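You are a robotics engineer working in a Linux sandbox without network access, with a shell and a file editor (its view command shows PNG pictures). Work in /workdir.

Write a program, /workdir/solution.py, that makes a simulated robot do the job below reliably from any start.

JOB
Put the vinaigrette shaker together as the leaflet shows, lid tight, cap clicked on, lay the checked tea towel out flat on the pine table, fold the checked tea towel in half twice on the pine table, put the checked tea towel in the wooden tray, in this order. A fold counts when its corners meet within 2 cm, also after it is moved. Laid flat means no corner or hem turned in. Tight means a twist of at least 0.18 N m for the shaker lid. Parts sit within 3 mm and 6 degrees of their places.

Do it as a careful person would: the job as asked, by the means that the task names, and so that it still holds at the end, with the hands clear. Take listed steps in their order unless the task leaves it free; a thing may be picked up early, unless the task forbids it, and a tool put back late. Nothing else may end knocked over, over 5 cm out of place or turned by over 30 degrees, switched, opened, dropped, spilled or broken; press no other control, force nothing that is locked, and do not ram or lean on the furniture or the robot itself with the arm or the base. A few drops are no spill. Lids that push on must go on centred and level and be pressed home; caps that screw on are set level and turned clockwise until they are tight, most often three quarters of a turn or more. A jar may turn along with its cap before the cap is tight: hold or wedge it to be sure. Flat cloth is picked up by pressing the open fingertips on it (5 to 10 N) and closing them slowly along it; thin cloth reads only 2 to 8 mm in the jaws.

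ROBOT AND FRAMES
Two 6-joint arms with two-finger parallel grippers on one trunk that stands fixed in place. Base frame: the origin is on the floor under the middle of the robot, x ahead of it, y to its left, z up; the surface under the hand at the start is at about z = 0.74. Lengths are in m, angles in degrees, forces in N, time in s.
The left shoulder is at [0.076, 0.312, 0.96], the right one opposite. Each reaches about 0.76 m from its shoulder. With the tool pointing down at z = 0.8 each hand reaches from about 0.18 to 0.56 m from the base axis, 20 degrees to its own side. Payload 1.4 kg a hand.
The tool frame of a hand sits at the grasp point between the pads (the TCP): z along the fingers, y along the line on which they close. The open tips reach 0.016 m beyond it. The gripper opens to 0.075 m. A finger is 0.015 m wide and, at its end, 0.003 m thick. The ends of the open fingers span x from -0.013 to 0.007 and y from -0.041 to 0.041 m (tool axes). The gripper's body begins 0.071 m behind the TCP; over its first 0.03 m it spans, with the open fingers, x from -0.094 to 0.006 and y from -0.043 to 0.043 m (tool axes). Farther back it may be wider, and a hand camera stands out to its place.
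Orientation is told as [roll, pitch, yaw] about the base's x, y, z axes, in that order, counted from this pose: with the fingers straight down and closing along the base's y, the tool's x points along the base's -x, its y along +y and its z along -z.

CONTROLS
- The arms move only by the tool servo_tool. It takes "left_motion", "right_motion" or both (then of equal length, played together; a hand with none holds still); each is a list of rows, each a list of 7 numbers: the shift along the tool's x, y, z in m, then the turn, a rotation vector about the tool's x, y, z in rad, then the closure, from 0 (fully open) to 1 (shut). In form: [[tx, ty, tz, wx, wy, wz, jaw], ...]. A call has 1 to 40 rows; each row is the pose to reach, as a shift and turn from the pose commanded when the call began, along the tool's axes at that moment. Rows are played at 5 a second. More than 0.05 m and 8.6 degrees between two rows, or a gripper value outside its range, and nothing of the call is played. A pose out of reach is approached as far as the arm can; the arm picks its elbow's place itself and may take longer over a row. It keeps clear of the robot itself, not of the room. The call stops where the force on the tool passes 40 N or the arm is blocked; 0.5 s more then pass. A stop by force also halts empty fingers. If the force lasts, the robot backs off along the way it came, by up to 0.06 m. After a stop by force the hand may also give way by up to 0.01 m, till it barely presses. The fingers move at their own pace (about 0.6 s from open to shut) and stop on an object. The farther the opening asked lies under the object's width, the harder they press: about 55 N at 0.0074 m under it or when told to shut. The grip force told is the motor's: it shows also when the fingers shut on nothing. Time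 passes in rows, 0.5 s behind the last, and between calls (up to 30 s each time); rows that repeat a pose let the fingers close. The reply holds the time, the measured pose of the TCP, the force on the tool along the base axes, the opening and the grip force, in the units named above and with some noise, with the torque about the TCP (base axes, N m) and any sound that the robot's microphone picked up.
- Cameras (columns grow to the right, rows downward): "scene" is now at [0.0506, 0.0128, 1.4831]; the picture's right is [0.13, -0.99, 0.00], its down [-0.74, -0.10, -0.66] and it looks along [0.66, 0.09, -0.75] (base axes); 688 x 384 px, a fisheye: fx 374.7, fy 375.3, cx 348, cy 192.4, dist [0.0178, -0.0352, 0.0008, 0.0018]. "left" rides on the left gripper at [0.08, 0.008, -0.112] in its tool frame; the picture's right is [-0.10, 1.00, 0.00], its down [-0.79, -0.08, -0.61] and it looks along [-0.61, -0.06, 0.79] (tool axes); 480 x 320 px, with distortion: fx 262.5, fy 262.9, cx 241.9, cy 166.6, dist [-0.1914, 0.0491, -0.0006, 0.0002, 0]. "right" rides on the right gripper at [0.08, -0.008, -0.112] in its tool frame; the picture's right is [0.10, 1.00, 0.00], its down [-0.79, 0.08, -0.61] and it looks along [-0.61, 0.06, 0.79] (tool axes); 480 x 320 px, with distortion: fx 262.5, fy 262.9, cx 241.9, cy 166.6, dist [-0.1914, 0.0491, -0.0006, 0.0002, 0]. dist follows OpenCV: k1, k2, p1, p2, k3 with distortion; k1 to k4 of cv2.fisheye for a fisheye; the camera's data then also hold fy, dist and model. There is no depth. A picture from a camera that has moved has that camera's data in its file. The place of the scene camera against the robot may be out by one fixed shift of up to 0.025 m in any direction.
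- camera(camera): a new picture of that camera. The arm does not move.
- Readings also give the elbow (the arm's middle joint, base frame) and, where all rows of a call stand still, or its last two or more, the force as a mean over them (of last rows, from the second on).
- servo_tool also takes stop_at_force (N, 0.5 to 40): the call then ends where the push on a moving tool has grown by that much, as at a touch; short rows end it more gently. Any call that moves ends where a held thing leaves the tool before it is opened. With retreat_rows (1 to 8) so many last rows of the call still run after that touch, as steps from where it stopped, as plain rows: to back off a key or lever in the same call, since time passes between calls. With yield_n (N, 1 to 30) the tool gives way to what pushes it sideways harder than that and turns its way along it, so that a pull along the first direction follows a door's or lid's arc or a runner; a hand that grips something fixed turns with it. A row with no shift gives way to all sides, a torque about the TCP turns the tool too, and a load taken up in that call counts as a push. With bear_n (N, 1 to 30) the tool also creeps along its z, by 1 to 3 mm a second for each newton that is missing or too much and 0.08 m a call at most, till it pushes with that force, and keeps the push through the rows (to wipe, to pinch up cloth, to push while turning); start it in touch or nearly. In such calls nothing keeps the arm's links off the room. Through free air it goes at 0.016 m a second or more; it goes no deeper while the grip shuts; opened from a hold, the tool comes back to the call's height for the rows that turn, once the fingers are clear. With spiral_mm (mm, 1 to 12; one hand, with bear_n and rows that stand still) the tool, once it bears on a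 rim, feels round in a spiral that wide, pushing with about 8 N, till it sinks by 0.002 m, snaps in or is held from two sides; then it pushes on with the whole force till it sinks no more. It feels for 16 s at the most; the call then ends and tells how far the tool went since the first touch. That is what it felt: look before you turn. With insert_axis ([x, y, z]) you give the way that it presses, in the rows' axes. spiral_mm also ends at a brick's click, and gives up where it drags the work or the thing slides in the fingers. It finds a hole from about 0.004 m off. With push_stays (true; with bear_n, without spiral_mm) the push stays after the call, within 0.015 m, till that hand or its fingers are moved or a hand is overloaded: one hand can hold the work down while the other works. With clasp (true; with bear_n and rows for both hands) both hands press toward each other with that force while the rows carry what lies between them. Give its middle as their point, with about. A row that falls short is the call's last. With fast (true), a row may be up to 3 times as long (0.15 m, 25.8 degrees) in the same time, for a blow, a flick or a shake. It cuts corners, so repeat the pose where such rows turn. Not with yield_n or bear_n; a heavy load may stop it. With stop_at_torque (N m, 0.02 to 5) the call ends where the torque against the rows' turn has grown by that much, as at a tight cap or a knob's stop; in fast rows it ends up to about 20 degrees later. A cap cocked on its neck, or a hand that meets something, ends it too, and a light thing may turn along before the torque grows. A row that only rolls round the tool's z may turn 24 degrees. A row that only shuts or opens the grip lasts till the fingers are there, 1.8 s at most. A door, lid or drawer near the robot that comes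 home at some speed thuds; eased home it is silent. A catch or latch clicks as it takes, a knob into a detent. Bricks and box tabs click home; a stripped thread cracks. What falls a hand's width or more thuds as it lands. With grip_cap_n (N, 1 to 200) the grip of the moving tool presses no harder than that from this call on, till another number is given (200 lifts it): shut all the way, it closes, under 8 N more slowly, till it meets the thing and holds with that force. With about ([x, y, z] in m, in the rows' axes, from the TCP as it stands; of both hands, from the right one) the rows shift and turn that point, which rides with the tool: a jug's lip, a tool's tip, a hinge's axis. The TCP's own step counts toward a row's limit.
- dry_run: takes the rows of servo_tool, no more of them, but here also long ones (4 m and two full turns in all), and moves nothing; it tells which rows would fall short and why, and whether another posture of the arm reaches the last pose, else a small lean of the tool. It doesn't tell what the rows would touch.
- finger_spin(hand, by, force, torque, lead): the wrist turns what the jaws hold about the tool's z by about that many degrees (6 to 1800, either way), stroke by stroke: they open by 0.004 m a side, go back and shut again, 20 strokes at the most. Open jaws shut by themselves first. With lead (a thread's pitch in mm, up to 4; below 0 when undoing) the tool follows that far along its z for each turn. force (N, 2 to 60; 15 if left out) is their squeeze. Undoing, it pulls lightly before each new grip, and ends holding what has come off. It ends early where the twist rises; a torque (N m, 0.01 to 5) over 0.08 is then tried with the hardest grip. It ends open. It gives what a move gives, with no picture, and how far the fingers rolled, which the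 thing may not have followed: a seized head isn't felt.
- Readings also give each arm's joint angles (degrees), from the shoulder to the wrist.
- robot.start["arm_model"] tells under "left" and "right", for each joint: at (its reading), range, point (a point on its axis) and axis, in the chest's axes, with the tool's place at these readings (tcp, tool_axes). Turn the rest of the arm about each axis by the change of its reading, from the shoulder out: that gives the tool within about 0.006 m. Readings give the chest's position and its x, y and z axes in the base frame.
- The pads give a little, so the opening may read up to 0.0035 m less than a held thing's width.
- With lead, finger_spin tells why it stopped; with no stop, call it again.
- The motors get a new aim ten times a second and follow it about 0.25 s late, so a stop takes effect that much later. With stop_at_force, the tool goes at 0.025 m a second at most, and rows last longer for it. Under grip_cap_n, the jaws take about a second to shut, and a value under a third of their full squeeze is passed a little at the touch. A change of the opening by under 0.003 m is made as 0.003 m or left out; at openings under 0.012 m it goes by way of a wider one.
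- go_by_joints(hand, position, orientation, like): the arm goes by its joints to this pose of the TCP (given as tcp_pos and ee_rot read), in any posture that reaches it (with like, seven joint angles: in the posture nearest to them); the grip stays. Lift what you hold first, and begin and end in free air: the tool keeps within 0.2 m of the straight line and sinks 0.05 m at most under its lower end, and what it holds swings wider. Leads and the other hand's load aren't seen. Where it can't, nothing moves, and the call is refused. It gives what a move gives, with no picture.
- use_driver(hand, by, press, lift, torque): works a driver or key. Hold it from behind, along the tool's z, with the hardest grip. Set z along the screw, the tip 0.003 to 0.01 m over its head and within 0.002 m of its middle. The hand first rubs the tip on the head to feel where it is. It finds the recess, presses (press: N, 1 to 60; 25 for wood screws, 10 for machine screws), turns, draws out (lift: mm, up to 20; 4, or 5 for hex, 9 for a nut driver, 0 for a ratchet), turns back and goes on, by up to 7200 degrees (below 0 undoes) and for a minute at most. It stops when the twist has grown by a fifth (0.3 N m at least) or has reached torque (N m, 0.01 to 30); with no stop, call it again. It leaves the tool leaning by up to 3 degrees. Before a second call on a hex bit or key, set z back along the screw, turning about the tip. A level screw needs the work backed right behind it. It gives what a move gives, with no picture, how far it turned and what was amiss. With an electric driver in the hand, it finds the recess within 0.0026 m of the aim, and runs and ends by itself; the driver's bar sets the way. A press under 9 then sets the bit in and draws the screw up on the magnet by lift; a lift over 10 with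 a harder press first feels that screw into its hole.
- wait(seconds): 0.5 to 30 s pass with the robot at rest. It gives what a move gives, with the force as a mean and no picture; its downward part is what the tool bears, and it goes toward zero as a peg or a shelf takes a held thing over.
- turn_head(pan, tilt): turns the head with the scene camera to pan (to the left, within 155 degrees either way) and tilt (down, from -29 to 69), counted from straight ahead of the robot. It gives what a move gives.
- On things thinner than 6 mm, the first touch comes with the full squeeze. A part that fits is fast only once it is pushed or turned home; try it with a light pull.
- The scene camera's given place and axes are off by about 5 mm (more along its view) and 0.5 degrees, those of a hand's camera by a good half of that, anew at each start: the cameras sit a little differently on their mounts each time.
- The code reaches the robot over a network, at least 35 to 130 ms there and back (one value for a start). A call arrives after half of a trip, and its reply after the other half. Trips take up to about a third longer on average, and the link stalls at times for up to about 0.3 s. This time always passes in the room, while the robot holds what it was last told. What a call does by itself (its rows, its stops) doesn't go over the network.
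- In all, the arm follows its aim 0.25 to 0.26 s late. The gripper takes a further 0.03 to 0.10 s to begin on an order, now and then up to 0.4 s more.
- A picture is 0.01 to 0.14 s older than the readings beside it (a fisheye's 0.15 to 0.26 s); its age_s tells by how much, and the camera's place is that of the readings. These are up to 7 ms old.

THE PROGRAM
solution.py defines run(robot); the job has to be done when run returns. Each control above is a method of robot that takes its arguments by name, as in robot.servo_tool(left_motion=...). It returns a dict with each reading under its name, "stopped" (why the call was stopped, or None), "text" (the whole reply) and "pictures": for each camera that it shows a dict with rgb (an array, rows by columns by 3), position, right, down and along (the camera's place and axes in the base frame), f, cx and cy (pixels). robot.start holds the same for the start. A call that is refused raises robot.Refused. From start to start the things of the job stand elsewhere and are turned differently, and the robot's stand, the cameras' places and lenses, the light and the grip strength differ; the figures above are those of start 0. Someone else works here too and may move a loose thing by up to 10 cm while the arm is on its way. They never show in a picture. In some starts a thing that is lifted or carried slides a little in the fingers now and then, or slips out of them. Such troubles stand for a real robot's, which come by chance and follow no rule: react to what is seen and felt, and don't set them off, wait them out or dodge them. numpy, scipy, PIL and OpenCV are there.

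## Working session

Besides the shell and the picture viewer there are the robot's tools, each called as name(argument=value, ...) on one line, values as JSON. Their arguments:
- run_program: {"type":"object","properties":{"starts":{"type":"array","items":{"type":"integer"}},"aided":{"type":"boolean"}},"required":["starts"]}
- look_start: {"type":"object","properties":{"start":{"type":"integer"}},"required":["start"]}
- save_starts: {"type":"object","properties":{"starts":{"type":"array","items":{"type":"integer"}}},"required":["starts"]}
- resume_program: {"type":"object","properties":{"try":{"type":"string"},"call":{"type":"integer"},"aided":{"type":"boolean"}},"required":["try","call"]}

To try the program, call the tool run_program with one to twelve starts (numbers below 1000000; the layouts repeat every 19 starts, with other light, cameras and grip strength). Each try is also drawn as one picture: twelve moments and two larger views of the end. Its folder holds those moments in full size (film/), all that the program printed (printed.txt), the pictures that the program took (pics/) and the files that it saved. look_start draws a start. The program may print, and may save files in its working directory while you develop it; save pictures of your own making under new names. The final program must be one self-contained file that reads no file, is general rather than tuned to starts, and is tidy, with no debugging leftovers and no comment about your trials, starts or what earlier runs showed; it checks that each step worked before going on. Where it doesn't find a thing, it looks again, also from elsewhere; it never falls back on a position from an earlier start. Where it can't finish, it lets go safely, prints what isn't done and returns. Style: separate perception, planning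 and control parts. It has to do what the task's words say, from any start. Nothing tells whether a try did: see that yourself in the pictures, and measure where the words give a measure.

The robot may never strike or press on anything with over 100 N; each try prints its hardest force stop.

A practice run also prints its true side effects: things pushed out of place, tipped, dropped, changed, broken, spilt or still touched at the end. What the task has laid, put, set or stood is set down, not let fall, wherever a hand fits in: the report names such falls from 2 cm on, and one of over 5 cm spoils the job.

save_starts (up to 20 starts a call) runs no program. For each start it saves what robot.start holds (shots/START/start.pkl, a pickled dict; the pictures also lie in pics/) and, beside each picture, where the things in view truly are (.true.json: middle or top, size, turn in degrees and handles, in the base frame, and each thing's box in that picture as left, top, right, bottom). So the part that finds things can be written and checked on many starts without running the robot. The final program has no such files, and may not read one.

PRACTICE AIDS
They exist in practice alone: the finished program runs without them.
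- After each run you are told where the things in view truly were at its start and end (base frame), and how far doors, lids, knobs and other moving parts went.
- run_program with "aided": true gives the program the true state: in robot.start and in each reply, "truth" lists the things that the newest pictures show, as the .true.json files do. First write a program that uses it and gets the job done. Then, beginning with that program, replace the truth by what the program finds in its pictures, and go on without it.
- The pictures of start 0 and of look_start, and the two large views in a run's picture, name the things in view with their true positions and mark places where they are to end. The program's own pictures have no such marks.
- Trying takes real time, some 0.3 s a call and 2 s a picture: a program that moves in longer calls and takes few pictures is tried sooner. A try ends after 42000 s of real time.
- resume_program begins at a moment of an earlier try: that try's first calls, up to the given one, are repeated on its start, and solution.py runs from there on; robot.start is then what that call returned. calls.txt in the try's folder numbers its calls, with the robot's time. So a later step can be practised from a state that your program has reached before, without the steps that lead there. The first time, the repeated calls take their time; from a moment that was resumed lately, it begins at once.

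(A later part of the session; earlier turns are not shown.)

```bash
cd /workdir/runs; grep -h "lay1\|fold1 " 108_start*/trace.txt 109_start*/trace.txt | cut -c1-120; sed -n '/def take_across/,/def take_again/p;/def lay_doubled/,/def leave_crease/p;/^def laying/,/^def /p' 109_start153/solution.py; cd ../dev; python3 w2.py 135_start17,135_start18 checked 4 0.7
```

```text
[240] fold1 40 0.02 [362, 251] ([[0 0] [7 7] [356 5] [353 -2]] z [18 11 1 1] max 357)
[431] fold1 40 0.05 [362, 248] ([[0 0] [-16 17] [-352 20] [-352 8]] z [6 1 1 1] max 352)
[555] fold1 25 0.05 [366, 252] ([[342 -8] [341 -9] [-12 -5] [0 0]] z [14 5 1 19] max 354)
[396] fold1 40 0.02 [370, 249] ([[-365 5] [-350 -1] [0 0] [-12 0]] z [2 2 5 1] max 365)
[345] fold1 25 0.05 [377, 250] ([[-349 -5] [-322 15] [18 5] [0 0]] z [3 1 4 6] max 368)
[326] lay1 0 15 0.02 0.01 0.004 0.4 [2 -12] [21 -15] z [1 1 1 4]
[330] lay1 1 45 0.02 0.01 0.004 0.9 [5 -9] [19 -12] z [1 1 1 4]
[334] lay1 2 45 0.05 0.01 0.004 0.15 [3 -8] [17 -9] z [1 1 1 3]
[338] lay1 3 40 0.025 0.015 0.008 0.4 [4 -9] [17 -12] z [1 1 1 4]
[346] fold1 0.056 1.5 [365, 248] [3 -2] [11 -8] z [1 1 1 4]
[316] lay1 0 45 0.02 0.01 0.004 0.15 [4 7] [1 3] z [1 2 1 4]
[320] lay1 1 15 0.05 0.01 0.014 0.15 [5 6] [0 4] z [1 2 1 4]
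[324] lay1 2 45 0.02 0.01 0.014 0.15 [7 8] [1 5] z [1 2 1 3]
[328] lay1 3 40 0.025 0.015 0.008 0.4 [5 8] [3 5] z [1 3 1 4]
[336] fold1 0.056 4 [365, 248] [4 9] [1 5] z [1 2 1 4]
[248] lay1 0 45 0 0.02 0.014 0.15 [-1 -7] [7 -8] z [1 5 1 3]
[252] lay1 1 45 0 0.02 0.014 0.9 [-1 -6] [6 -7] z [1 5 1 2]
[256] lay1 2 15 0.02 0.01 0.004 0.4 [-1 -7] [6 -6] z [1 5 1 1]
[261] lay1 3 40 0.025 0.015 0.008 0.4 [-1 -7] [5 -7] z [1 5 1 2]
[269] fold1 0.056 1.5 [364, 249] [0 -7] [5 -6] z [1 5 1 2]
[400] lay1 0 45 0.02 0.02 0.004 0.9 [4 0] [14 -6] z [1 2 1 5]
[274] lay1 0 45 0.05 0.01 0.014 0.4 [5 -4] [10 -3] z [1 6 1 7]
[278] lay1 1 45 0 0.01 0.004 0.15 [5 -2] [7 -2] z [1 5 1 7]
[282] lay1 2 15 0.02 0.02 0.004 0.15 [3 -2] [10 -3] z [1 5 1 7]
[286] lay1 3 40 0.025 0.015 0.008 0.4 [1 -1] [9 -5] z [1 5 1 7]
[294] fold1 0.074 1.5 [363, 250] [1 -1] [9 -5] z [1 5 1 7]
def laying(drop, drag, doubt=0.02, floor=0.008, grip=0.4):
    """The (distance from the end, height) stations of hands that lay out cloth which hangs `drop` below them.

    They glide in at a shallow angle, so that the table draws the hem out instead of turning it under,
    and then go `drag` farther than the cloth is long, so that it stays taut.
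    """
    glide = [(-4 * doubt - 0.005, drop + doubt), (-4 * doubt, drop + doubt - 0.01), (0, drop - doubt - 0.01)]
    stations = [(ahead - drop - drag, height) for ahead, height in glide]
    for height in np.arange(drop - doubt - 0.035, floor + 0.017, -0.025):
        ahead = -drag * math.sqrt(height / drop) - draping(height, grip * (drop - height))
        stations.append((max(ahead, stations[-1][0]), height))
    return stations + [(0, floor)]


# ======================================================================================
# Control
# ======================================================================================

class Arm:
    """One arm: its calibration, its last reading, and the aim that its servo holds."""

    def __init__(self, name, start):
        self.name = name
        self.side = 1 if name == "left" else -1
        self.chain = Chain(self.side)
        self.errors = np.zeros(9)
        self.read(start)
        self.rated_mount = self.chain.forward(self.q).inverse().then(camera_pose(start["pictures"][name]))
        self.mount = self.rated_mount
        self.aim, self.goal = self.q.copy(), self.q.copy()
        self.course = np.zeros(6)
        self.trim = np.zeros((2, 6))
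        self.unsure = np.ones(6, bool)
        self.gap = self.opening
        self.load = np.zeros(3)

    def read(self, reply):
        axes = Rotation.from_euler("xyz", reply[self.name + "_ee_rot"], degrees=True).as_matrix()
        self.q = self.chain.inverse(Pose(vec(reply[self.name + "_tcp_pos"]), axes @ FINGERS_DOWN))
        self.force = vec(reply.get(self.name + "_mean force", reply[self.name + "_force"]))
        self.torque = vec(reply[self.name + "_torque"])
        self.opening = reply[self.name + "_opening"]

    @property
    def pose(self):
        return self.chain.true_pose(self.q, self.errors)

    @property
    def target(self):
        """The pose that the arm was last sent to."""
        return self.chain.true_pose(self.goal, self.errors)

    def joints_for(self, pose):
        return self.chain.reading_for(pose, self.errors)

    def margin(self, pose):
        return self.chain.margin(self.joints_for(pose))

    def outward(self, point):
        """The bearing of a point from this arm's base."""
        return bearing(point - self.chain.base)

    def lead(self, q, course):
        """What the aim has to be ahead by for joints that move the way of `course`."""
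        trim = np.where(course > 0, self.trim[0], self.trim[1])
        return course * self.chain.play(q) + abs(course) * trim

    def learn(self, run_in):
        """After a move through free air, takes in how far the joints really trailed."""
        moved = (run_in * self.course > 0.5) & (abs(self.course) > 0.99)
        miss = np.where(moved, self.aim - self.q - self.lead(self.q, self.course), 0)
        astray = self.unsure | (abs(miss) > 1)
        self.aim = self.aim - np.where(astray, miss, 0)
        for row, way in enumerate((self.course > 0, self.course < 0)):
            self.trim[row] = np.clip(self.trim[row] + np.where(way & ~astray, 0.7 * miss, 0), -1, 1)
        self.unsure &= ~moved

    def check_aim(self):
        """Long moves magnify small errors. Where the joints trail by more than friction explains, the aim is set right."""
        aim = self.q + self.lead(self.q, self.course) + self.chain.deflection(self.q, self.load)
        if abs(self.aim - aim).max() > 3 and norm(self.force + self.load) < 5:
            trace("aim", self.name, (self.aim - aim).round(1))  #DBG
            self.aim = aim
            self.unsure[:] = True

    def lose_aim(self):
        """The robot has set a new aim by itself: it is guessed from the force on the tool."""
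        self.aim = self.q + self.chain.deflection(self.q, -self.force * (norm(self.force) > 4))
        self.goal = self.q.copy()
        self.course, self.load = np.zeros(6), np.zeros(3)
        self.unsure[:] = True


@dataclass
class Step:
    """One row for one arm: joint angles, the opening, and the force that the tool pushes with."""
    q: np.ndarray
    gap: float
    push: np.ndarray


class Rig:
    """Moves the arms to true poses and takes pictures with true camera poses."""

    ROW_SHIFT, ROW_TURN = 0.048, 8.3

    def __init__(self, robot):
        self.robot = robot
        self.left, self.right = self.arms = Arm("left", robot.start), Arm("right", robot.start)
        self.scene_error = np.zeros(6)
        self.sounds = []
        RIG[0] = self  #DBG

    def other(self, arm):
        return self.left if arm is self.right else self.right

    def call(self, name, **arguments):
        reply = getattr(self.robot, name)(**arguments)
        for arm in self.arms:
            arm.read(reply)
        self.sounds += [line for line in reply["text"].splitlines() if line.startswith("heard")]
        return reply

    def look(self, arm=None):
        """A picture by this arm's camera, or by the scene camera."""
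        name = arm.name if arm else "scene"
        picture = self.robot.camera(camera=name)["pictures"][name]
        if arm is None:
            return View(picture, corrected(camera_pose(picture), self.scene_error))
        arm.q = arm.chain.inverse(camera_pose(picture).then(arm.rated_mount.inverse()))
        return View(picture, arm.pose.then(arm.mount), arm.q, arm.pose)

    def play(self, tracks, hold=2, free=True, **options):
        """Plays tracks of equal length, {arm: [Step]}. Tells whether a stop asked for in `options` came."""
        rows = {arm: self._rows(arm, steps + steps[-1:] * hold) for arm, steps in tracks.items()}
        rows = self._refined(rows)
        count = len(next(iter(rows.values()))) - 1
        for first in range(0, count, 40):
            batch = {arm: track[first:first + 41] for arm, track in rows.items()}
            motions = {arm.name + "_motion": self._relative(arm, track) for arm, track in batch.items()}
            for arm, track in batch.items():
                arm.aim, arm.course, step = track[-1]
                arm.goal, arm.gap, arm.load = step.q, step.gap, step.push
            if self._servo(list(batch), motions, options):
                return True
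            for arm, track in batch.items():
                if free:
                    arm.check_aim()
                if "bear_n" in options:
                    arm.lose_aim()
                elif free and hold and first + 40 >= count and not arm.load.any() and norm(arm.force) < 4:
                    arm.learn(arm.goal - track[max(len(track) - hold - 5, 0)][2].q)
        return False

    def _servo(self, arms, motions, options):
        reply = self.call("servo_tool", **motions, **options)
        stopped = reply["stopped"]
        if stopped or "out of reach" in reply["text"]:
            for arm in arms:
                arm.lose_aim()
        if max(map(float, re.findall(r"short by ([\d.]+) m", reply["text"])), default=0) > 0.012:
            raise Trouble("the arm fell short of its way")
        if stopped and "left the tool" in stopped:
            raise Dropped(stopped)
        if stopped and not {"stop_at_force", "stop_at_torque"} & set(options):
            raise Trouble(f"the arm was stopped: {stopped}")
        return bool(stopped)

    @staticmethod
    def _rows(arm, steps):
        """The aims that make the soft, sticky joints pass through the steps."""
        rows, course, last = [(arm.aim, arm.course, Step(arm.goal, arm.gap, arm.load))], arm.course, arm.goal
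        for step in steps:
            course = np.clip(course + (step.q - last) / 0.06, -1, 1)
            last = step.q
            aim = step.q + arm.lead(step.q, course) + arm.chain.deflection(step.q, step.push)
            rows.append((np.clip(aim, Chain.LOW + 0.5, Chain.HIGH - 0.5), course, step))
        return rows

    def _refined(self, rows):
        """Splits rows that are longer than the servo takes."""
        parts = 1
        for arm, track in rows.items():
            poses = [arm.chain.forward(row[0]) for row in track]
            sizes = [max(norm(b.p - a.p) / self.ROW_SHIFT, norm(rotvec_of(a.R.T @ b.R)) / self.ROW_TURN)
                     for a, b in zip(poses, poses[1:])]
            parts = np.maximum(parts, np.ceil(sizes)).astype(int)
        return {arm: track[:1] + [(a[0] + (b[0] - a[0]) * k / n, b[1], b[2])
                                  for a, b, n in zip(track, track[1:], parts) for k in range(1, n + 1)]
                for arm, track in rows.items()}

    def _relative(self, arm, track):
        origin = arm.chain.forward(track[0][0]).inverse()
        rows = []
        for aim, _, step in track[1:]:
            pose = origin.then(arm.chain.forward(aim))
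            closure = min(max(1 - step.gap / WIDEST, 0), 1)
            rows.append(vec(pose.p, np.radians(rotvec_of(pose.R)), closure).tolist())
        return rows

    def follow(self, routes, pace=0.03, gap=None, push=None, least=1, **options):
        """Takes the arms together along {arm: [Pose]}, by their joints from pose to pose."""
        knots = {}
        for arm, poses in routes.items():
            joints = [arm.joints_for(pose) for pose in poses]
            if min(arm.chain.margin(q) for q in joints) < 0:
                raise Trouble(f"a pose is out of the {arm.name} arm's reach")
            knots[arm] = np.array([arm.goal] + joints)
        lengths = np.max([[self._length(arm, a, b, pace) for a, b in zip(q, q[1:])]
                          for arm, q in knots.items()], axis=0)
        marks = np.r_[0, np.cumsum(lengths + 1e-6)]
        count = max(least, math.ceil(marks[-1]) + (marks[-1] > 2))
        shares = np.arange(1, count + 1) / count
        places = marks[-1] * (shares - 0.06 * np.sin(2 * np.pi * shares))
        tracks = {}
        for arm, q in knots.items():
            joints = np.array([np.interp(places, marks, column) for column in q.T]).T
            end_gap = arm.gap if gap is None else gap
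            end_push = np.zeros(3) if push is None else push[arm]
            tracks[arm] = [Step(row, arm.gap + (end_gap - arm.gap) * share, arm.load + (end_push - arm.load) * share)
                           for row, share in zip(joints, shares)]
        return self.play(tracks, **options)

    @staticmethod
    def _length(arm, a, b, pace):
        """The number of rows that the way between two postures takes."""
        poses = [arm.chain.forward(a + (b - a) * share) for share in (0, 0.5, 1)]
        return sum(max(norm(v.p - u.p) / pace, norm(rotvec_of(u.R.T @ v.R)) / 5.8) for u, v in zip(poses, poses[1:]))

    def straight(self, goals, **options):
        """Takes the tools together in straight lines to {arm: Pose}."""
        count = max(math.ceil(max(norm(pose.p - arm.target.p) / 0.02, norm(rotvec_of(arm.target.R.T @ pose.R)) / 8))
                    for arm, pose in goals.items()) or 1
        return self.follow({arm: [arm.target.toward(pose, k / count) for k in range(1, count + 1)]
                            for arm, pose in goals.items()}, **options)

    def settle(self, goals, within=0.001, tries=6, way=-UP):
        """Works off what friction has left between the tools and {arm: Pose}, across `way`.

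        Tiny moves stick and slip, so the joints back off and ease in again, from the side that
        suits a further move along `way`.
        """
        for attempt in range(tries + 1):
            tracks = {}
            for arm, pose in goals.items():
                wanted, error = arm.joints_for(pose), pose.p - arm.pose.p
                if norm(error - 0.7 * way * (error @ way)) > within * (1 + attempt / 8) or abs(wanted - arm.q).max() > 1:
                    run_in = wanted - arm.joints_for(pose.shifted(-0.008 * way))
                    run_in = np.where(run_in < -0.1, -1, 1) * np.clip(abs(run_in), 0.8, 2)
                    tracks[arm] = [Step(wanted - run_in * share, arm.gap, np.zeros(3))
                                   for share in (1.0, 1.1, 1.1, 1.1, 1.03, 0.55, 0.22, 0.07, 0)]
            trace("settle", [round(1000 * norm((pose.p - arm.pose.p)[:2]), 1) for arm, pose in goals.items()], level=2)  #DBG
            if not tracks or attempt == tries:
                break
            self.play(tracks)

    def nudge(self, goals):
        """Moves the aims of pressing tools a little, by just as much as takes their targets to {arm: Pose}."""
        motions = {}
        for arm, pose in goals.items():
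            change = arm.joints_for(pose) - arm.goal
            track = [(arm.aim + change * share, arm.course, Step(arm.goal, arm.gap, arm.load)) for share in (0, 1, 1, 1, 1)]
            arm.aim, arm.goal = arm.aim + change, arm.goal + change
            motions[arm.name + "_motion"] = self._relative(arm, track)
        self._servo(list(goals), motions, {})

    def grip(self, arms, gap, rows=1, hold=2, **options):
        """Sets the opening while the arms keep their aims."""
        motions = {}
        for arm in arms:
            gaps = np.linspace(arm.gap, gap, rows + 1)[1:].tolist() + [gap] * hold
            motions[arm.name + "_motion"] = [[0.0] * 6 + [min(max(1 - g / WIDEST, 0), 1)] for g in gaps]
            arm.gap = gap
        self._servo(arms, motions, options)

    def relax(self, *arms):
        """Stops pushing, where the tools are."""
        self.follow({arm: [arm.pose] for arm in arms}, least=3, free=False)

    def travel(self, arm, pose, height=OVERHEAD, **options):
        """Goes up, over everything at this height, and down to a pose; short ways stay as low as their ends."""
        if norm((pose.p - arm.target.p)[:2]) < 0.02:
            height = max(pose.p[2], arm.target.p[2])
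        if arm.target.p[2] < height - 0.02:
            top = overhead(arm, arm.target, height)
            self.straight({arm: top}, hold=0)
        self.follow({arm: [overhead(arm, pose, height), pose]}, **options)


# ======================================================================================
# The job
# ======================================================================================

def park(rig, *arms):
    def lay_doubled(self, span, drop, crease, way, pull, back, drag, doubt=0.02, floor=0.008, grip=0.4, again=False):
        """Lays both hanging halves out along `way`, with the crease ending at a place and the fingers pointing `back` degrees backward."""
        arms, along = self.rig.arms, heading(way)
        stations = laying(drop, drag, doubt, floor, grip)
        stations = [(-0.6 * drop, 0.6 * drop), (-drop, drop + 0.045)] * again + [(stations[0][0], drop + 0.045)] + stations[1:]
        outward = {arm: heading(way + 90 * arm.side) for arm in arms}
        ways = {arm: [self.grips[arm].station(vec(crease, TABLE + height) + outward[arm] * span / 2 + along * ahead,
                                              way - 90 * arm.side, -along * back * max(1 - height / drop, 0))
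                      for ahead, height in stations] for arm in arms}
        push = {arm: outward[arm] * pull for arm in arms}
        self.carry({arm: ways[arm][:1 + 2 * again] for arm in arms}, 0.02, hold=5, push=push)
        spy("hanging"); trace("hangs", *uv(way))  #DBG
        self.carry({arm: ways[arm][1 + 2 * again:] for arm in arms}, 0.012, push=push)
        spy("down"); trace("lies", *uv(way), [mm(a.pose.p - a.target.p) for a in arms])  #DBG

    def leave_crease(self, way, wipe):
    def take_across(self, sheet):
        for arm in self.rig.arms:
            self.take_ridges(sheet, {arm: Ridge(sheet.size / 2 * (-arm.side, 0), 90 - 90 * arm.side)})
        mark("held1", self)  #DBG
        return sheet.half(1) - 0.022, vec(0.41, min(lane(self.layout)[1] - 0.06, 0.06)), 80

    def take_again(self, sheet, inset=0.011, pitch=27):
15
```

View /workdir/view/a.png

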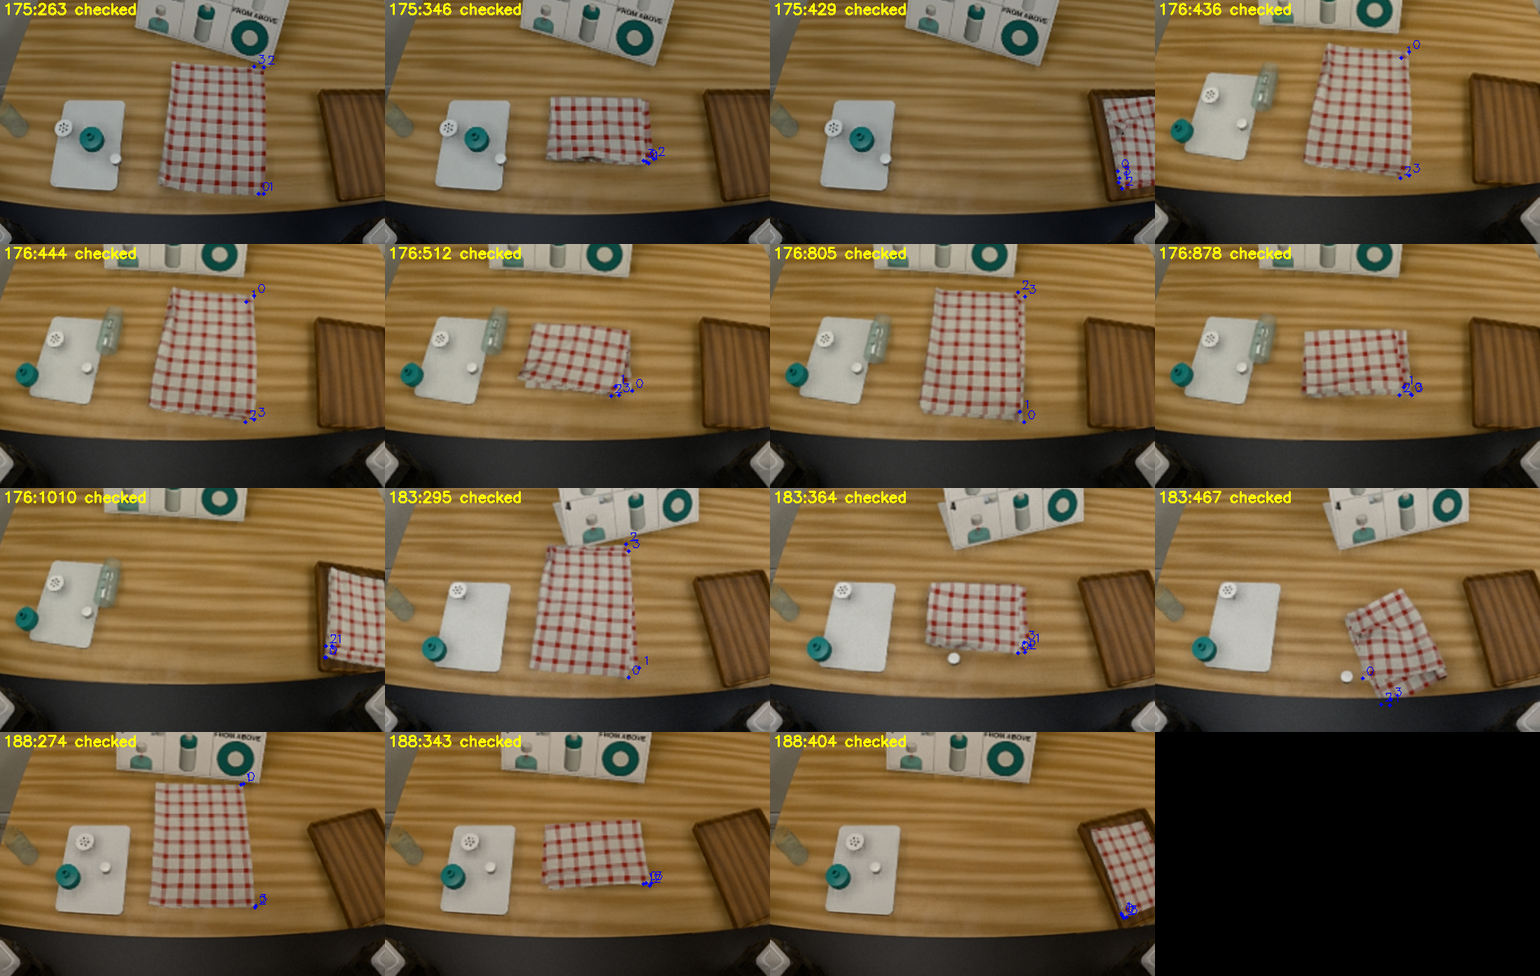

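```bash
cd /workdir/runs; for r in 135_start175 135_start176 135_start183 135_start188; do echo == $r; awk '/checkpoint FirstFold/{p=1; print prev2} /checkpoint SecondFold/{p=0} p&&/ridge|pressed|level|pinched|checked|aim|TROUBLE/{print} /flat\?/{prev2=$0}' $r/trace.txt | cut -c1-200; done; for r in 109_start153 109_start154 109_start159 109_start167; do echo == $r; awk '/checkpoint aflat/{p=1} /checkpoint afold1/{p=0} p&&/ridge|pressed|level|pinched|fold1 |aim|TROUBLE/{print}' $r/trace.txt | cut -c1-200; done; sed -n '/def take_ridges/,/def [a-z_]*(self/p' 109_start153/solution.py
```

```text
== 135_start175
[224] flat? 113 [359, 499] [345, 493] 10 [1, 1, 1, 1] 0 231 sides [492, 344, 490, 357] diag [610, 596] open 0.99 top 0.767
[226] ridge left [-1, -7, 0] 0
[234] pressed [([3, 3, 0], (9.7))]
[237] level [[-16, 14, 17, 7]]
[240] pinched [('left', 0.0031, 1, 28, 'holds c1 at [-28. 213.  -3.]')]
[242] aim right [ 0.3 -2.6  7.7 -4.1  2.1  0.9]
[243] ridge right [-11, -2, 0] 1
[248] pressed [([-2, -1, 3], (10.9))]
[248] level [[-9]]
[251] pinched [('right', 0.0097, 0, 24, 'holds c3 at [  17. -214.  -10.]')]
[261] aim right [ 0.8  2.6 -2.6  3.  -0.   0.8]
[263] checked 612 [360 260] [355 248] 13 -5 near [-2 13] far [-1 -27] z [1 5 4 5]
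== 135_start176
[398] flat? 109 [360, 502] [352, 491] 9 [1, 1, 0, 0, 1] -4 233 sides [493, 352, 491, 355] diag [613, 598] open 0.97 top 0.756
[399] aim left [ 0.9  0.3 -0.4 -0.1 -3.3  0.9]
[400] ridge left [-6, -7, 0] 0
[404] pressed [([1, 3, 3], (8.6))]
[406] level [[-24, -15, 3]]
[409] pinched [('left', 0.0026, -4, 25, 'holds c2 at [ -9. 218.  -3.]')]
[412] ridge right [-11, 0, 0] -1
[420] pressed [([-3, 0, 3], (10.9))]
[421] level [[-26, -13]]
[424] pinched [('right', 0.0026, -4, 27, 'holds c1 at [ 43. 200.  -7.]')]
[426] aim left [ 0.1  2.3 -5.   3.   0.8 -0.1]
[431] aim left [-0.2 -0.9  3.2 -1.9  0.  -0.2]
[435] aim right [ 0.7 -0.3  3.4 -2.4 -0.6  0.9]
[436] checked 1007 [363 249] [353 245] 13 -5 near [8 -20] far [-25 23] z [1 1 1 1]
[768] flat? 113 [359, 500] [349, 488] 7 [1, 1, 1, 0, 1] -1 247 sides [490, 349, 491, 354] diag [618, 589] open 0.96 top 0.751
[770] ridge left [-6, -8, 0] 0
[775] pressed [([1, 0, 2], (10.4))]
[775] level [[-6]]
[778] pinched [('left', 0.0029, -1, 18, 'holds c1 at [ -26. -200.    2.]')]
[781] ridge right [-3, -2, 0] -1
[789] pressed [([-3, 0, 3], (11.5))]
[790] level [[-16, 2]]
[793] pinched [('right', 0.0086, -1, 31, 'holds c3 at [ 25. 218. -17.]')]
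[796] aim left [ 0.4  1.3 -3.2  1.2  0.2  0.2]
[797] aim left [ 0.1 -1.3  1.9 -0.7  3.8  1. ]
[805] checked 1880 [368 249] [358 243] 14 -3 near [20 11] far [-18 -19] z [7 19 5 10]
== 135_start183
[257] flat? 113 [358, 499] [348, 485] 6 [1, 1, 1, 1] 1 225 sides [484, 350, 495, 358] diag [602, 607] open 0.98 top 0.758
[259] ridge left [-5, -3, 0] 0
[266] pressed [([1, 1, 3], (10.3))]
[267] level [[-18, -2]]
[270] pinched [('left', 0.0101, 1, 28, 'holds c0 at [ -22. -213.   -7.]')]
[272] aim right [ 0.6 -2.   4.6 -2.2  1.9  0.8]
[273] ridge right [-7, 6, 0] -4
[279] pressed [([-2, -1, 2], (10.6))]
[280] level [[-23, 10]]
[283] pinched [('right', 0.0031, 1, 25, 'holds c3 at [  17. -212.   -8.]')]
[295] checked 682 [368 244] [362 237] 13 -5 near [-25 25] far [20 9] z [1 5 2 9]
== 135_start188
[237] flat? 110 [360, 501] [345, 493] 9 [1, 1, 1, 1] 1 245 sides [495, 350, 494, 357] diag [610, 606] open 0.98 top 0.767
[238] aim left [-0.4  0.9 -3.8  1.1 -1.2  0.5]
[239] ridge left [-2, -5, 0] -1
[246] pressed [([2, 1, 1], (10.0))]
[247] level [[-21, -10]]
[250] pinched [('left', 0.0026, 1, 18, 'holds c3 at [ -30. -215.    3.]')]
[253] ridge right [-9, -3, 0] -1
[258] pressed [([-1, -1, 3], (10.6))]
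[259] level [[-16, -3]]
[262] pinched [('right', 0.0023, 0, 38, 'holds c1 at [ 13. 210.  -4.]')]
[274] checked 633 [360 248] [353 244] 8 0 near [0 -1] far [1 -7] z [2 10 1 3]
== 109_start153
[299] ridge left [-5, -4, 0] 0
[305] pressed [([2, 1, 2], (11.4))]
[305] level [[-8]]
[308] pinched [('left', 0.0023, -5, 24, 'holds c2 at [  5. 228.   3.]')]
[311] ridge right [-6, 5, 0] -1
[316] pressed [([-3, 1, 3], (12.2))]
[317] level [[-29, -7]]
[320] pinched [('right', 0.0023, -6, 24, 'holds c1 at [ 47. 206.   2.]')]
[346] fold1 0.056 1.5 [365, 248] [3 -2] [11 -8] z [1 1 1 4]
== 109_start154
[283] ridge left [-4, -1, 0] 0
[289] pressed [([2, 1, 1], (10.4))]
[290] level [[-25, -7]]
[293] pinched [('left', 0.0026, -7, 28, 'holds c1 at [  4. 203.  11.]')]
[295] aim right [ 0.6 -1.1  3.1 -1.  -0.1 -0.5]
[296] ridge right None None
[296] TROUBLE the towel is not where it was take_across
== 109_start159
[216] ridge left [-5, -5, 0] 0
[223] pressed [([0, 0, 1], (10.6))]
[226] level [[-20, -16, 15, 10]]
[229] pinched [('left', 0.0022, -6, 21, 'holds c0 at [ -49. -220.   -8.]')]
[232] ridge right [-9, -2, 0] 0
[237] pressed [([-3, 1, -3], (12.0))]
[239] level [[-24, -13, 9]]
[242] pinched [('right', 0.0022, -5, 34, 'holds c3 at [   9. -210.   -5.]')]
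[244] aim right [-0.3  2.1 -3.8  4.   1.1 -0.3]
[247] aim right [-0.2  2.6 -4.6  2.4  0.1  0.6]
[269] fold1 0.056 1.5 [364, 249] [0 -7] [5 -6] z [1 5 1 2]
== 109_start167
[241] aim left [ 0.5 -0.6 -3.5  1.6 -0.7 -0.1]
[242] ridge left [-4, -5, 0] -1
[250] pressed [([1, 2, 3], (11.6))]
[251] level [[-22, -15]]
[254] pinched [('left', 0.0028, 4, 28, 'holds c3 at [  -7. -213.   -9.]')]
[257] ridge right [3, 3, 0] -5
[264] pressed [([0, 1, 2], (9.6))]
[265] level [[-28, 1]]
[268] pinched [('right', 0.0025, 4, 25, 'holds c1 at [ -7. 212.  -2.]')]
[270] aim left [ 0.7  2.3 -4.5  3.6  0.2  0.3]
[294] fold1 0.074 1.5 [363, 250] [1 -1] [9 -5] z [1 5 1 7]
    def take_ridges(self, sheet, ridges):
        """Pinches {arm: Ridge}, after a close look at each place."""
        gap, inwards = self.RIDGE_GAP, {arm: sheet.yaw + ridge.inward for arm, ridge in ridges.items()}
        points = {arm: sheet.at(*ridge.spot) + heading(inwards[arm]) * ridge.inset for arm, ridge in ridges.items()}
        poses = {arm: plan_ridge(arm, points[arm], inwards[arm], self.room, gap, ridge.pitch, ridge.leeway)
                 for arm, ridge in ridges.items()}
        if None in poses.values():
            raise Trouble("the towel's edge is out of reach")
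        for holder, (arm, pose) in itertools.product(self.grips, poses.items()):
            self.rig.straight({holder: giving_way(self.rig.arms, holder, arm, [pose, overhead(arm, pose, pose.p[2] + 0.065)])}, pace=0.012)
        self.hover(poses)
        for arm, ridge in ridges.items():
            cloth, inward = self.glance(arm, points[arm]), heading(inwards[arm])
            seen = sheet.seen_again(ridge.spot, cloth)
            beyond = None if seen is None else cloth.edge_offset(seen, heading(inwards[arm] + 90), -inward, (-0.02, 0.02), 0.03)
            trace("ridge", arm.name, None if seen is None else mm(seen - sheet.at(*ridge.spot)), beyond and mm(beyond))  #DBG
            if seen is None:
                raise Trouble("the towel is not where it was")
            poses[arm] = poses[arm].shifted(seen + inward * (ridge.inset - (beyond or 0)) - points[arm])
        sags = self.press_on(poses, gap, self.RIDGE_FORCE, 0.0015)
        self.level(poses, gap)
        self.pinch(inwards, sags)

    def smooth_out(self, goals, gap):
```

```bash
cd /workdir/dev; cat > d1.py <<'E'
from env import *
r=sys.argv[1]; L=load_log(r)
for k in range(int(sys.argv[2]),int(sys.argv[3])+1):
    c=L['calls'][k-1]; a,p=c[1],c[2]
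    s=' '.join(f"{h[0]}:{len(a[h+'_motion'])}r jaw {[round(x[6],2) for x in a[h+'_motion']][:7]}" for h in ('left','right') if h+'_motion' in a)
    print(k,c[0],s,'|',p.get('time'),'open',p.get('left_opening'),p.get('right_opening'),'grip',p.get('left_grip_force'),p.get('right_grip_force'),'F',p.get('left_force'),p.get('right_force'),(p.get('stopped') or '')[:40])
E
python3 d1.py 135_start175 247 260; echo; python3 d1.py 135_start183 266 292;  python3 p.py 135_start175 4 0.7 226 262
```

```text
247 servo_tool r:4r jaw [0.2, 0.2, 0.2, 0.2] | 558.2 open 0.0031 0.0597 grip 20.2 0.2 F [0.6, -1.1, 0.0] [-0.4, -1.0, 7.9] 
248 servo_tool r:4r jaw [0.2, 0.2, 0.2, 0.2] | 559.6 open 0.0031 0.0597 grip 20.3 0.3 F [2.1, -1.8, -0.4] [-1.9, -0.9, 11.4] 
249 servo_tool r:6r jaw [0.47, 0.73, 1.0, 1.0, 1.0, 1.0] | 566.8 open 0.0031 0.0101 grip 20.5 51.2 F [2.1, -1.7, -0.9] [-2.1, -1.4, 10.4] 
250 servo_tool r:4r jaw [1.0, 1.0, 1.0, 1.0] | 568.2 open 0.0031 0.0097 grip 19.9 50.0 F [2.0, -1.4, -0.4] [4.9, 1.3, -1.2] 
251 camera  | None open None None grip None None F None None 
252 servo_tool l:4r jaw [1.0, 1.0, 1.0, 1.0] r:4r jaw [1.0, 1.0, 1.0, 1.0] | 570.0 open 0.0031 0.0097 grip 20.0 50.1 F [2.5, -0.3, -1.4] [2.6, 2.1, -0.8] 
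253 servo_tool l:14r jaw [1.0, 1.0, 1.0, 1.0, 1.0, 1.0, 1.0] r:14r jaw [1.0, 1.0, 1.0, 1.0, 1.0, 1.0, 1.0] | 575.3 open 0.0031 0.0097 grip 20.3 50.3 F [0.8, -0.5, -1.0] [0.2, -0.3, -2.3] 
254 servo_tool l:16r jaw [1.0, 1.0, 1.0, 1.0, 1.0, 1.0, 1.0] r:16r jaw [1.0, 1.0, 1.0, 1.0, 1.0, 1.0, 1.0] | 580.7 open 0.0031 0.0097 grip 20.4 51.0 F [-1.6, 3.5, -1.4] [3.9, 0.2, 1.0] 
255 servo_tool l:39r jaw [1.0, 1.0, 1.0, 1.0, 1.0, 1.0, 1.0] r:39r jaw [1.0, 1.0, 1.0, 1.0, 1.0, 1.0, 1.0] | 593.0 open 0.0031 0.0097 grip 20.0 50.4 F [1.5, -1.3, 2.3] [-5.9, -3.7, 1.6] 
256 servo_tool l:5r jaw [1.0, 1.0, 1.0, 1.0, 1.0] r:5r jaw [1.0, 1.0, 1.0, 1.0, 1.0] | 594.7 open 0.0031 0.0097 grip 19.8 50.9 F [2.0, 0.7, 1.0] [-5.2, -2.0, 0.8] 
257 servo_tool l:7r jaw [0.93, 0.87, 0.8, 0.73, 0.73, 0.73, 0.73] r:7r jaw [0.93, 0.87, 0.8, 0.73, 0.73, 0.73, 0.73] | 597.1 open 0.0195 0.0199 grip 0.1 0.0 F [1.0, 1.5, 1.8] [-4.0, -2.4, 0.3] 
258 servo_tool l:8r jaw [0.73, 0.73, 0.73, 0.73, 0.73, 0.73, 0.73] r:8r jaw [0.73, 0.73, 0.73, 0.73, 0.73, 0.73, 0.73] | 599.7 open 0.0195 0.0199 grip 0.1 0.0 F [1.7, -1.8, -1.4] [-3.2, -1.5, 1.1] 
259 servo_tool l:8r jaw [0.73, 0.73, 0.73, 0.73, 0.73, 0.73, 0.73] r:8r jaw [0.73, 0.73, 0.73, 0.73, 0.73, 0.73, 0.73] | 601.9 open 0.0195 0.0199 grip 0.1 0.0 F [1.2, -0.5, -1.6] [-3.0, -1.1, -0.2] 
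260 servo_tool l:7r jaw [0.73, 0.73, 0.73, 0.73, 0.73, 0.73, 0.73] r:7r jaw [0.73, 0.73, 0.73, 0.73, 0.73, 0.73, 0.73] | 603.9 open 0.0195 0.0199 grip 0.1 0.0 F [-1.0, -0.3, -1.3] [1.0, 0.5, -1.4] 

266 servo_tool l:4r jaw [0.2, 0.2, 0.2, 0.2] | 605.8 open 0.0597 0.075 grip 0.4 0.1 F [1.2, -0.6, 10.2] [1.4, -2.1, 0.4] 
267 servo_tool l:4r jaw [0.2, 0.2, 0.2, 0.2] | 607.2 open 0.0597 0.075 grip 0.0 0.0 F [1.5, -1.6, 11.5] [1.3, -0.5, 1.4] 
268 servo_tool l:6r jaw [0.47, 0.73, 1.0, 1.0, 1.0, 1.0] | 610.0 open 0.0104 0.075 grip 50.4 0.0 F [2.1, -1.8, 12.6] [0.0, -1.5, -0.3] 
269 servo_tool l:4r jaw [1.0, 1.0, 1.0, 1.0] | 611.4 open 0.0101 0.075 grip 49.3 0.1 F [0.1, -0.1, -2.2] [1.7, -1.5, 0.4] 
270 camera  | None open None None grip None None F None None 
271 servo_tool l:7r jaw [1.0, 1.0, 1.0, 1.0, 1.0, 1.0, 1.0] | 613.7 open 0.0099 0.075 grip 47.9 0.1 F [2.1, -2.3, -1.0] [1.8, -1.5, 1.0] 
272 servo_tool r:28r jaw [0.0, 0.0, 0.0, 0.0, 0.0, 0.0, 0.0] | 619.9 open 0.0099 0.075 grip 47.8 0.0 F [2.2, -2.0, -1.0] [0.7, -0.3, 1.7] 
273 camera  | None open None None grip None None F None None 
274 servo_tool r:7r jaw [0.04, 0.08, 0.12, 0.16, 0.2, 0.2, 0.2] | 622.0 open 0.0099 0.0601 grip 48.2 0.1 F [1.1, -1.7, -1.9] [1.3, 0.6, 0.5] 
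275 servo_tool r:12r jaw [0.2, 0.2, 0.2, 0.2, 0.2, 0.2, 0.2] | 625.0 open 0.0099 0.0601 grip 47.9 0.0 F [1.1, -1.7, -1.1] [-1.8, -0.7, 0.8] 
276 servo_tool r:12r jaw [0.2, 0.2, 0.2, 0.2, 0.2, 0.2, 0.2] | 628.0 open 0.0099 0.0601 grip 48.0 0.1 F [2.1, -1.5, -0.4] [-0.3, 0.0, 2.0] 
277 servo_tool r:6r jaw [0.2, 0.2, 0.2, 0.2, 0.2, 0.2] | 629.8 open 0.0099 0.0601 grip 47.8 0.0 F [2.5, -1.3, -0.8] [-0.7, -0.9, 2.5] 
278 servo_tool r:4r jaw [0.2, 0.2, 0.2, 0.2] | 631.2 open 0.0099 0.0601 grip 48.0 0.0 F [2.1, -1.4, -1.5] [-2.1, -1.2, 6.9] 
279 servo_tool r:4r jaw [0.2, 0.2, 0.2, 0.2] | 632.6 open 0.0099 0.0599 grip 47.8 0.1 F [2.3, -1.4, -1.5] [-2.8, -1.1, 9.9] 
280 servo_tool r:4r jaw [0.2, 0.2, 0.2, 0.2] | 634.0 open 0.0099 0.0599 grip 47.7 0.1 F [0.5, -1.1, -1.1] [-4.3, -4.3, 12.3] 
281 servo_tool r:6r jaw [0.47, 0.73, 1.0, 1.0, 1.0, 1.0] | 637.1 open 0.0099 0.0031 grip 48.2 53.4 F [1.6, -0.8, -1.3] [-3.5, -2.7, 11.0] 
282 servo_tool r:4r jaw [1.0, 1.0, 1.0, 1.0] | 638.5 open 0.0099 0.0031 grip 48.2 52.6 F [1.7, -1.2, -1.4] [3.1, 1.3, -0.5] 
283 camera  | None open None None grip None None F None None 
284 servo_tool l:4r jaw [1.0, 1.0, 1.0, 1.0] r:4r jaw [1.0, 1.0, 1.0, 1.0] | 640.3 open 0.0099 0.003 grip 47.6 52.9 F [3.2, -3.1, -1.2] [2.3, 1.9, -1.2] 
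285 servo_tool l:13r jaw [1.0, 1.0, 1.0, 1.0, 1.0, 1.0, 1.0] r:13r jaw [1.0, 1.0, 1.0, 1.0, 1.0, 1.0, 1.0] | 645.1 open 0.0097 0.003 grip 47.4 53.1 F [2.6, -0.1, -1.5] [-1.5, -0.5, -1.6] 
286 servo_tool l:17r jaw [1.0, 1.0, 1.0, 1.0, 1.0, 1.0, 1.0] r:17r jaw [1.0, 1.0, 1.0, 1.0, 1.0, 1.0, 1.0] | 650.6 open 0.0096 0.003 grip 46.3 53.3 F [0.1, 1.7, 0.5] [4.6, -0.1, 1.5] 
287 servo_tool l:39r jaw [1.0, 1.0, 1.0, 1.0, 1.0, 1.0, 1.0] r:39r jaw [1.0, 1.0, 1.0, 1.0, 1.0, 1.0, 1.0] | 663.0 open 0.0097 0.003 grip 47.2 53.1 F [4.5, -1.0, -1.7] [-6.1, -3.5, 1.1] 
288 servo_tool l:5r jaw [1.0, 1.0, 1.0, 1.0, 1.0] r:5r jaw [1.0, 1.0, 1.0, 1.0, 1.0] | 664.6 open 0.0097 0.003 grip 46.9 52.8 F [0.9, 0.1, 1.1] [-4.8, -3.7, 0.9] 
289 servo_tool l:7r jaw [0.93, 0.87, 0.8, 0.73, 0.73, 0.73, 0.73] r:7r jaw [0.93, 0.87, 0.8, 0.73, 0.73, 0.73, 0.73] | 667.6 open 0.0204 0.02 grip 0.1 0.1 F [0.3, 0.5, 1.2] [-1.3, 0.7, -0.1] 
290 servo_tool l:8r jaw [0.73, 0.73, 0.73, 0.73, 0.73, 0.73, 0.73] r:8r jaw [0.73, 0.73, 0.73, 0.73, 0.73, 0.73, 0.73] | 670.1 open 0.0204 0.02 grip 0.2 0.0 F [1.8, -1.4, -2.5] [-1.6, -1.2, 1.0] 
291 servo_tool l:8r jaw [0.73, 0.73, 0.73, 0.73, 0.73, 0.73, 0.73] r:8r jaw [0.73, 0.73, 0.73, 0.73, 0.73, 0.73, 0.73] | 672.3 open 0.0204 0.02 grip 0.1 0.0 F [0.9, -0.8, -1.7] [-3.3, -1.9, 1.3] 
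292 servo_tool l:7r jaw [0.73, 0.73, 0.73, 0.73, 0.73, 0.73, 0.73] r:7r jaw [0.73, 0.73, 0.73, 0.73, 0.73, 0.73, 0.73] | 674.3 open 0.0204 0.02 grip 0.1 0.1 F [-0.7, 0.7, -2.2] [-1.5, -0.1, -1.7] 
136Traceback (most recent call last):
  File "/workdir/dev/p.py", line 10, in <module>
    print(len(fs)); show(ims,int(sys.argv[2]),float(sys.argv[3]))
                    ~~~~^^^^^^^^^^^^^^^^^^^^^^^^^^^^^^^^^^^^^^^^^
  File "/workdir/dev/env.py", line 6, in show
    def show(ims,cols=2,scale=1.0,out='/workdir/view/a.png'): mont.mont([np.ascontiguousarray(i) for i in ims],out,cols,scale)
                                                              ~~~~~~~~~^^^^^^^^^^^^^^^^^^^^^^^^^^^^^^^^^^^^^^^^^^^^^^^^^^^^^^^
  File "/workdir/dev/mont.py", line 12, in mont
    w=max(i.width for i in ims); h=max(i.height for i in ims); rows=-(-len(ims)//cols)
ValueError: max() iterable argument is empty
```

```bash
cd /workdir/dev; cat p.py; cat > q.py <<'E'
"""q.py cols scale RUN:from-to[:kinds] ..."""
from env import *
from v9 import mark
ims=[]
for a in sys.argv[3:]:
    r,rg,*k=a.split(':'); L=load_log(r); lo,hi=map(int,rg.split('-'))
    for v in L['views']:
        if lo<=v.call<=hi and (not k or ('s' if v.fisheye else 'h') in k[0]):
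            im=mark(v); im=cv2.resize(im[60:380,110:590],(480,320)) if v.fisheye else im.copy()
            cv2.putText(im,f"{r[9:]}:{v.call}",(4,20),0,0.7,(255,255,0),2); ims.append(im)
print(len(ims)); show(ims[:36],int(sys.argv[1]),float(sys.argv[2]))
E
python3 q.py 4 0.8 135_start175:226-262 135_start176:400-435 135_start183:259-294; ls ../runs/135_start175/pics | sed -n 60,80p | tr '\n' ' '
```

```text
"""p.py RUN cols scale FROM TO [kinds] : the run's pictures"""
from env import *
d=glob.glob(f'/workdir/runs/{sys.argv[1]}*')[0]; fs=sorted(glob.glob(d+'/pics/*.png'),key=lambda f:int(f.split('/')[-1].split('_')[0]))
if len(sys.argv)>6: fs=[f for f in fs if any(k in f.split('/')[-1] for k in sys.argv[6].split(','))]
ims=[]
for f in fs[int(sys.argv[4]):int(sys.argv[5]) or None]:
    im=cv2.imread(f)[...,::-1]
    if 'scene' in f: im=cv2.resize(im[120:360,220:580],(480,320),interpolation=cv2.INTER_CUBIC)
    im=np.ascontiguousarray(im); cv2.putText(im,f.split('/')[-1][:-4],(4,20),0,0.7,(255,255,0),2); ims.append(im)
print(len(fs)); show(ims,int(sys.argv[2]),float(sys.argv[3]))
12
116_scene.png 118_right.json 118_right.png 126_right.json 126_right.png 131_scene.json 131_scene.png 133_left.json 133_left.png 145_left.json 145_left.png 158_scene.json 158_scene.png 160_scene.json 160_scene.png 166_right.json 166_right.png 176_right.json 176_right.png 186_scene.json 186_scene.png 
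```

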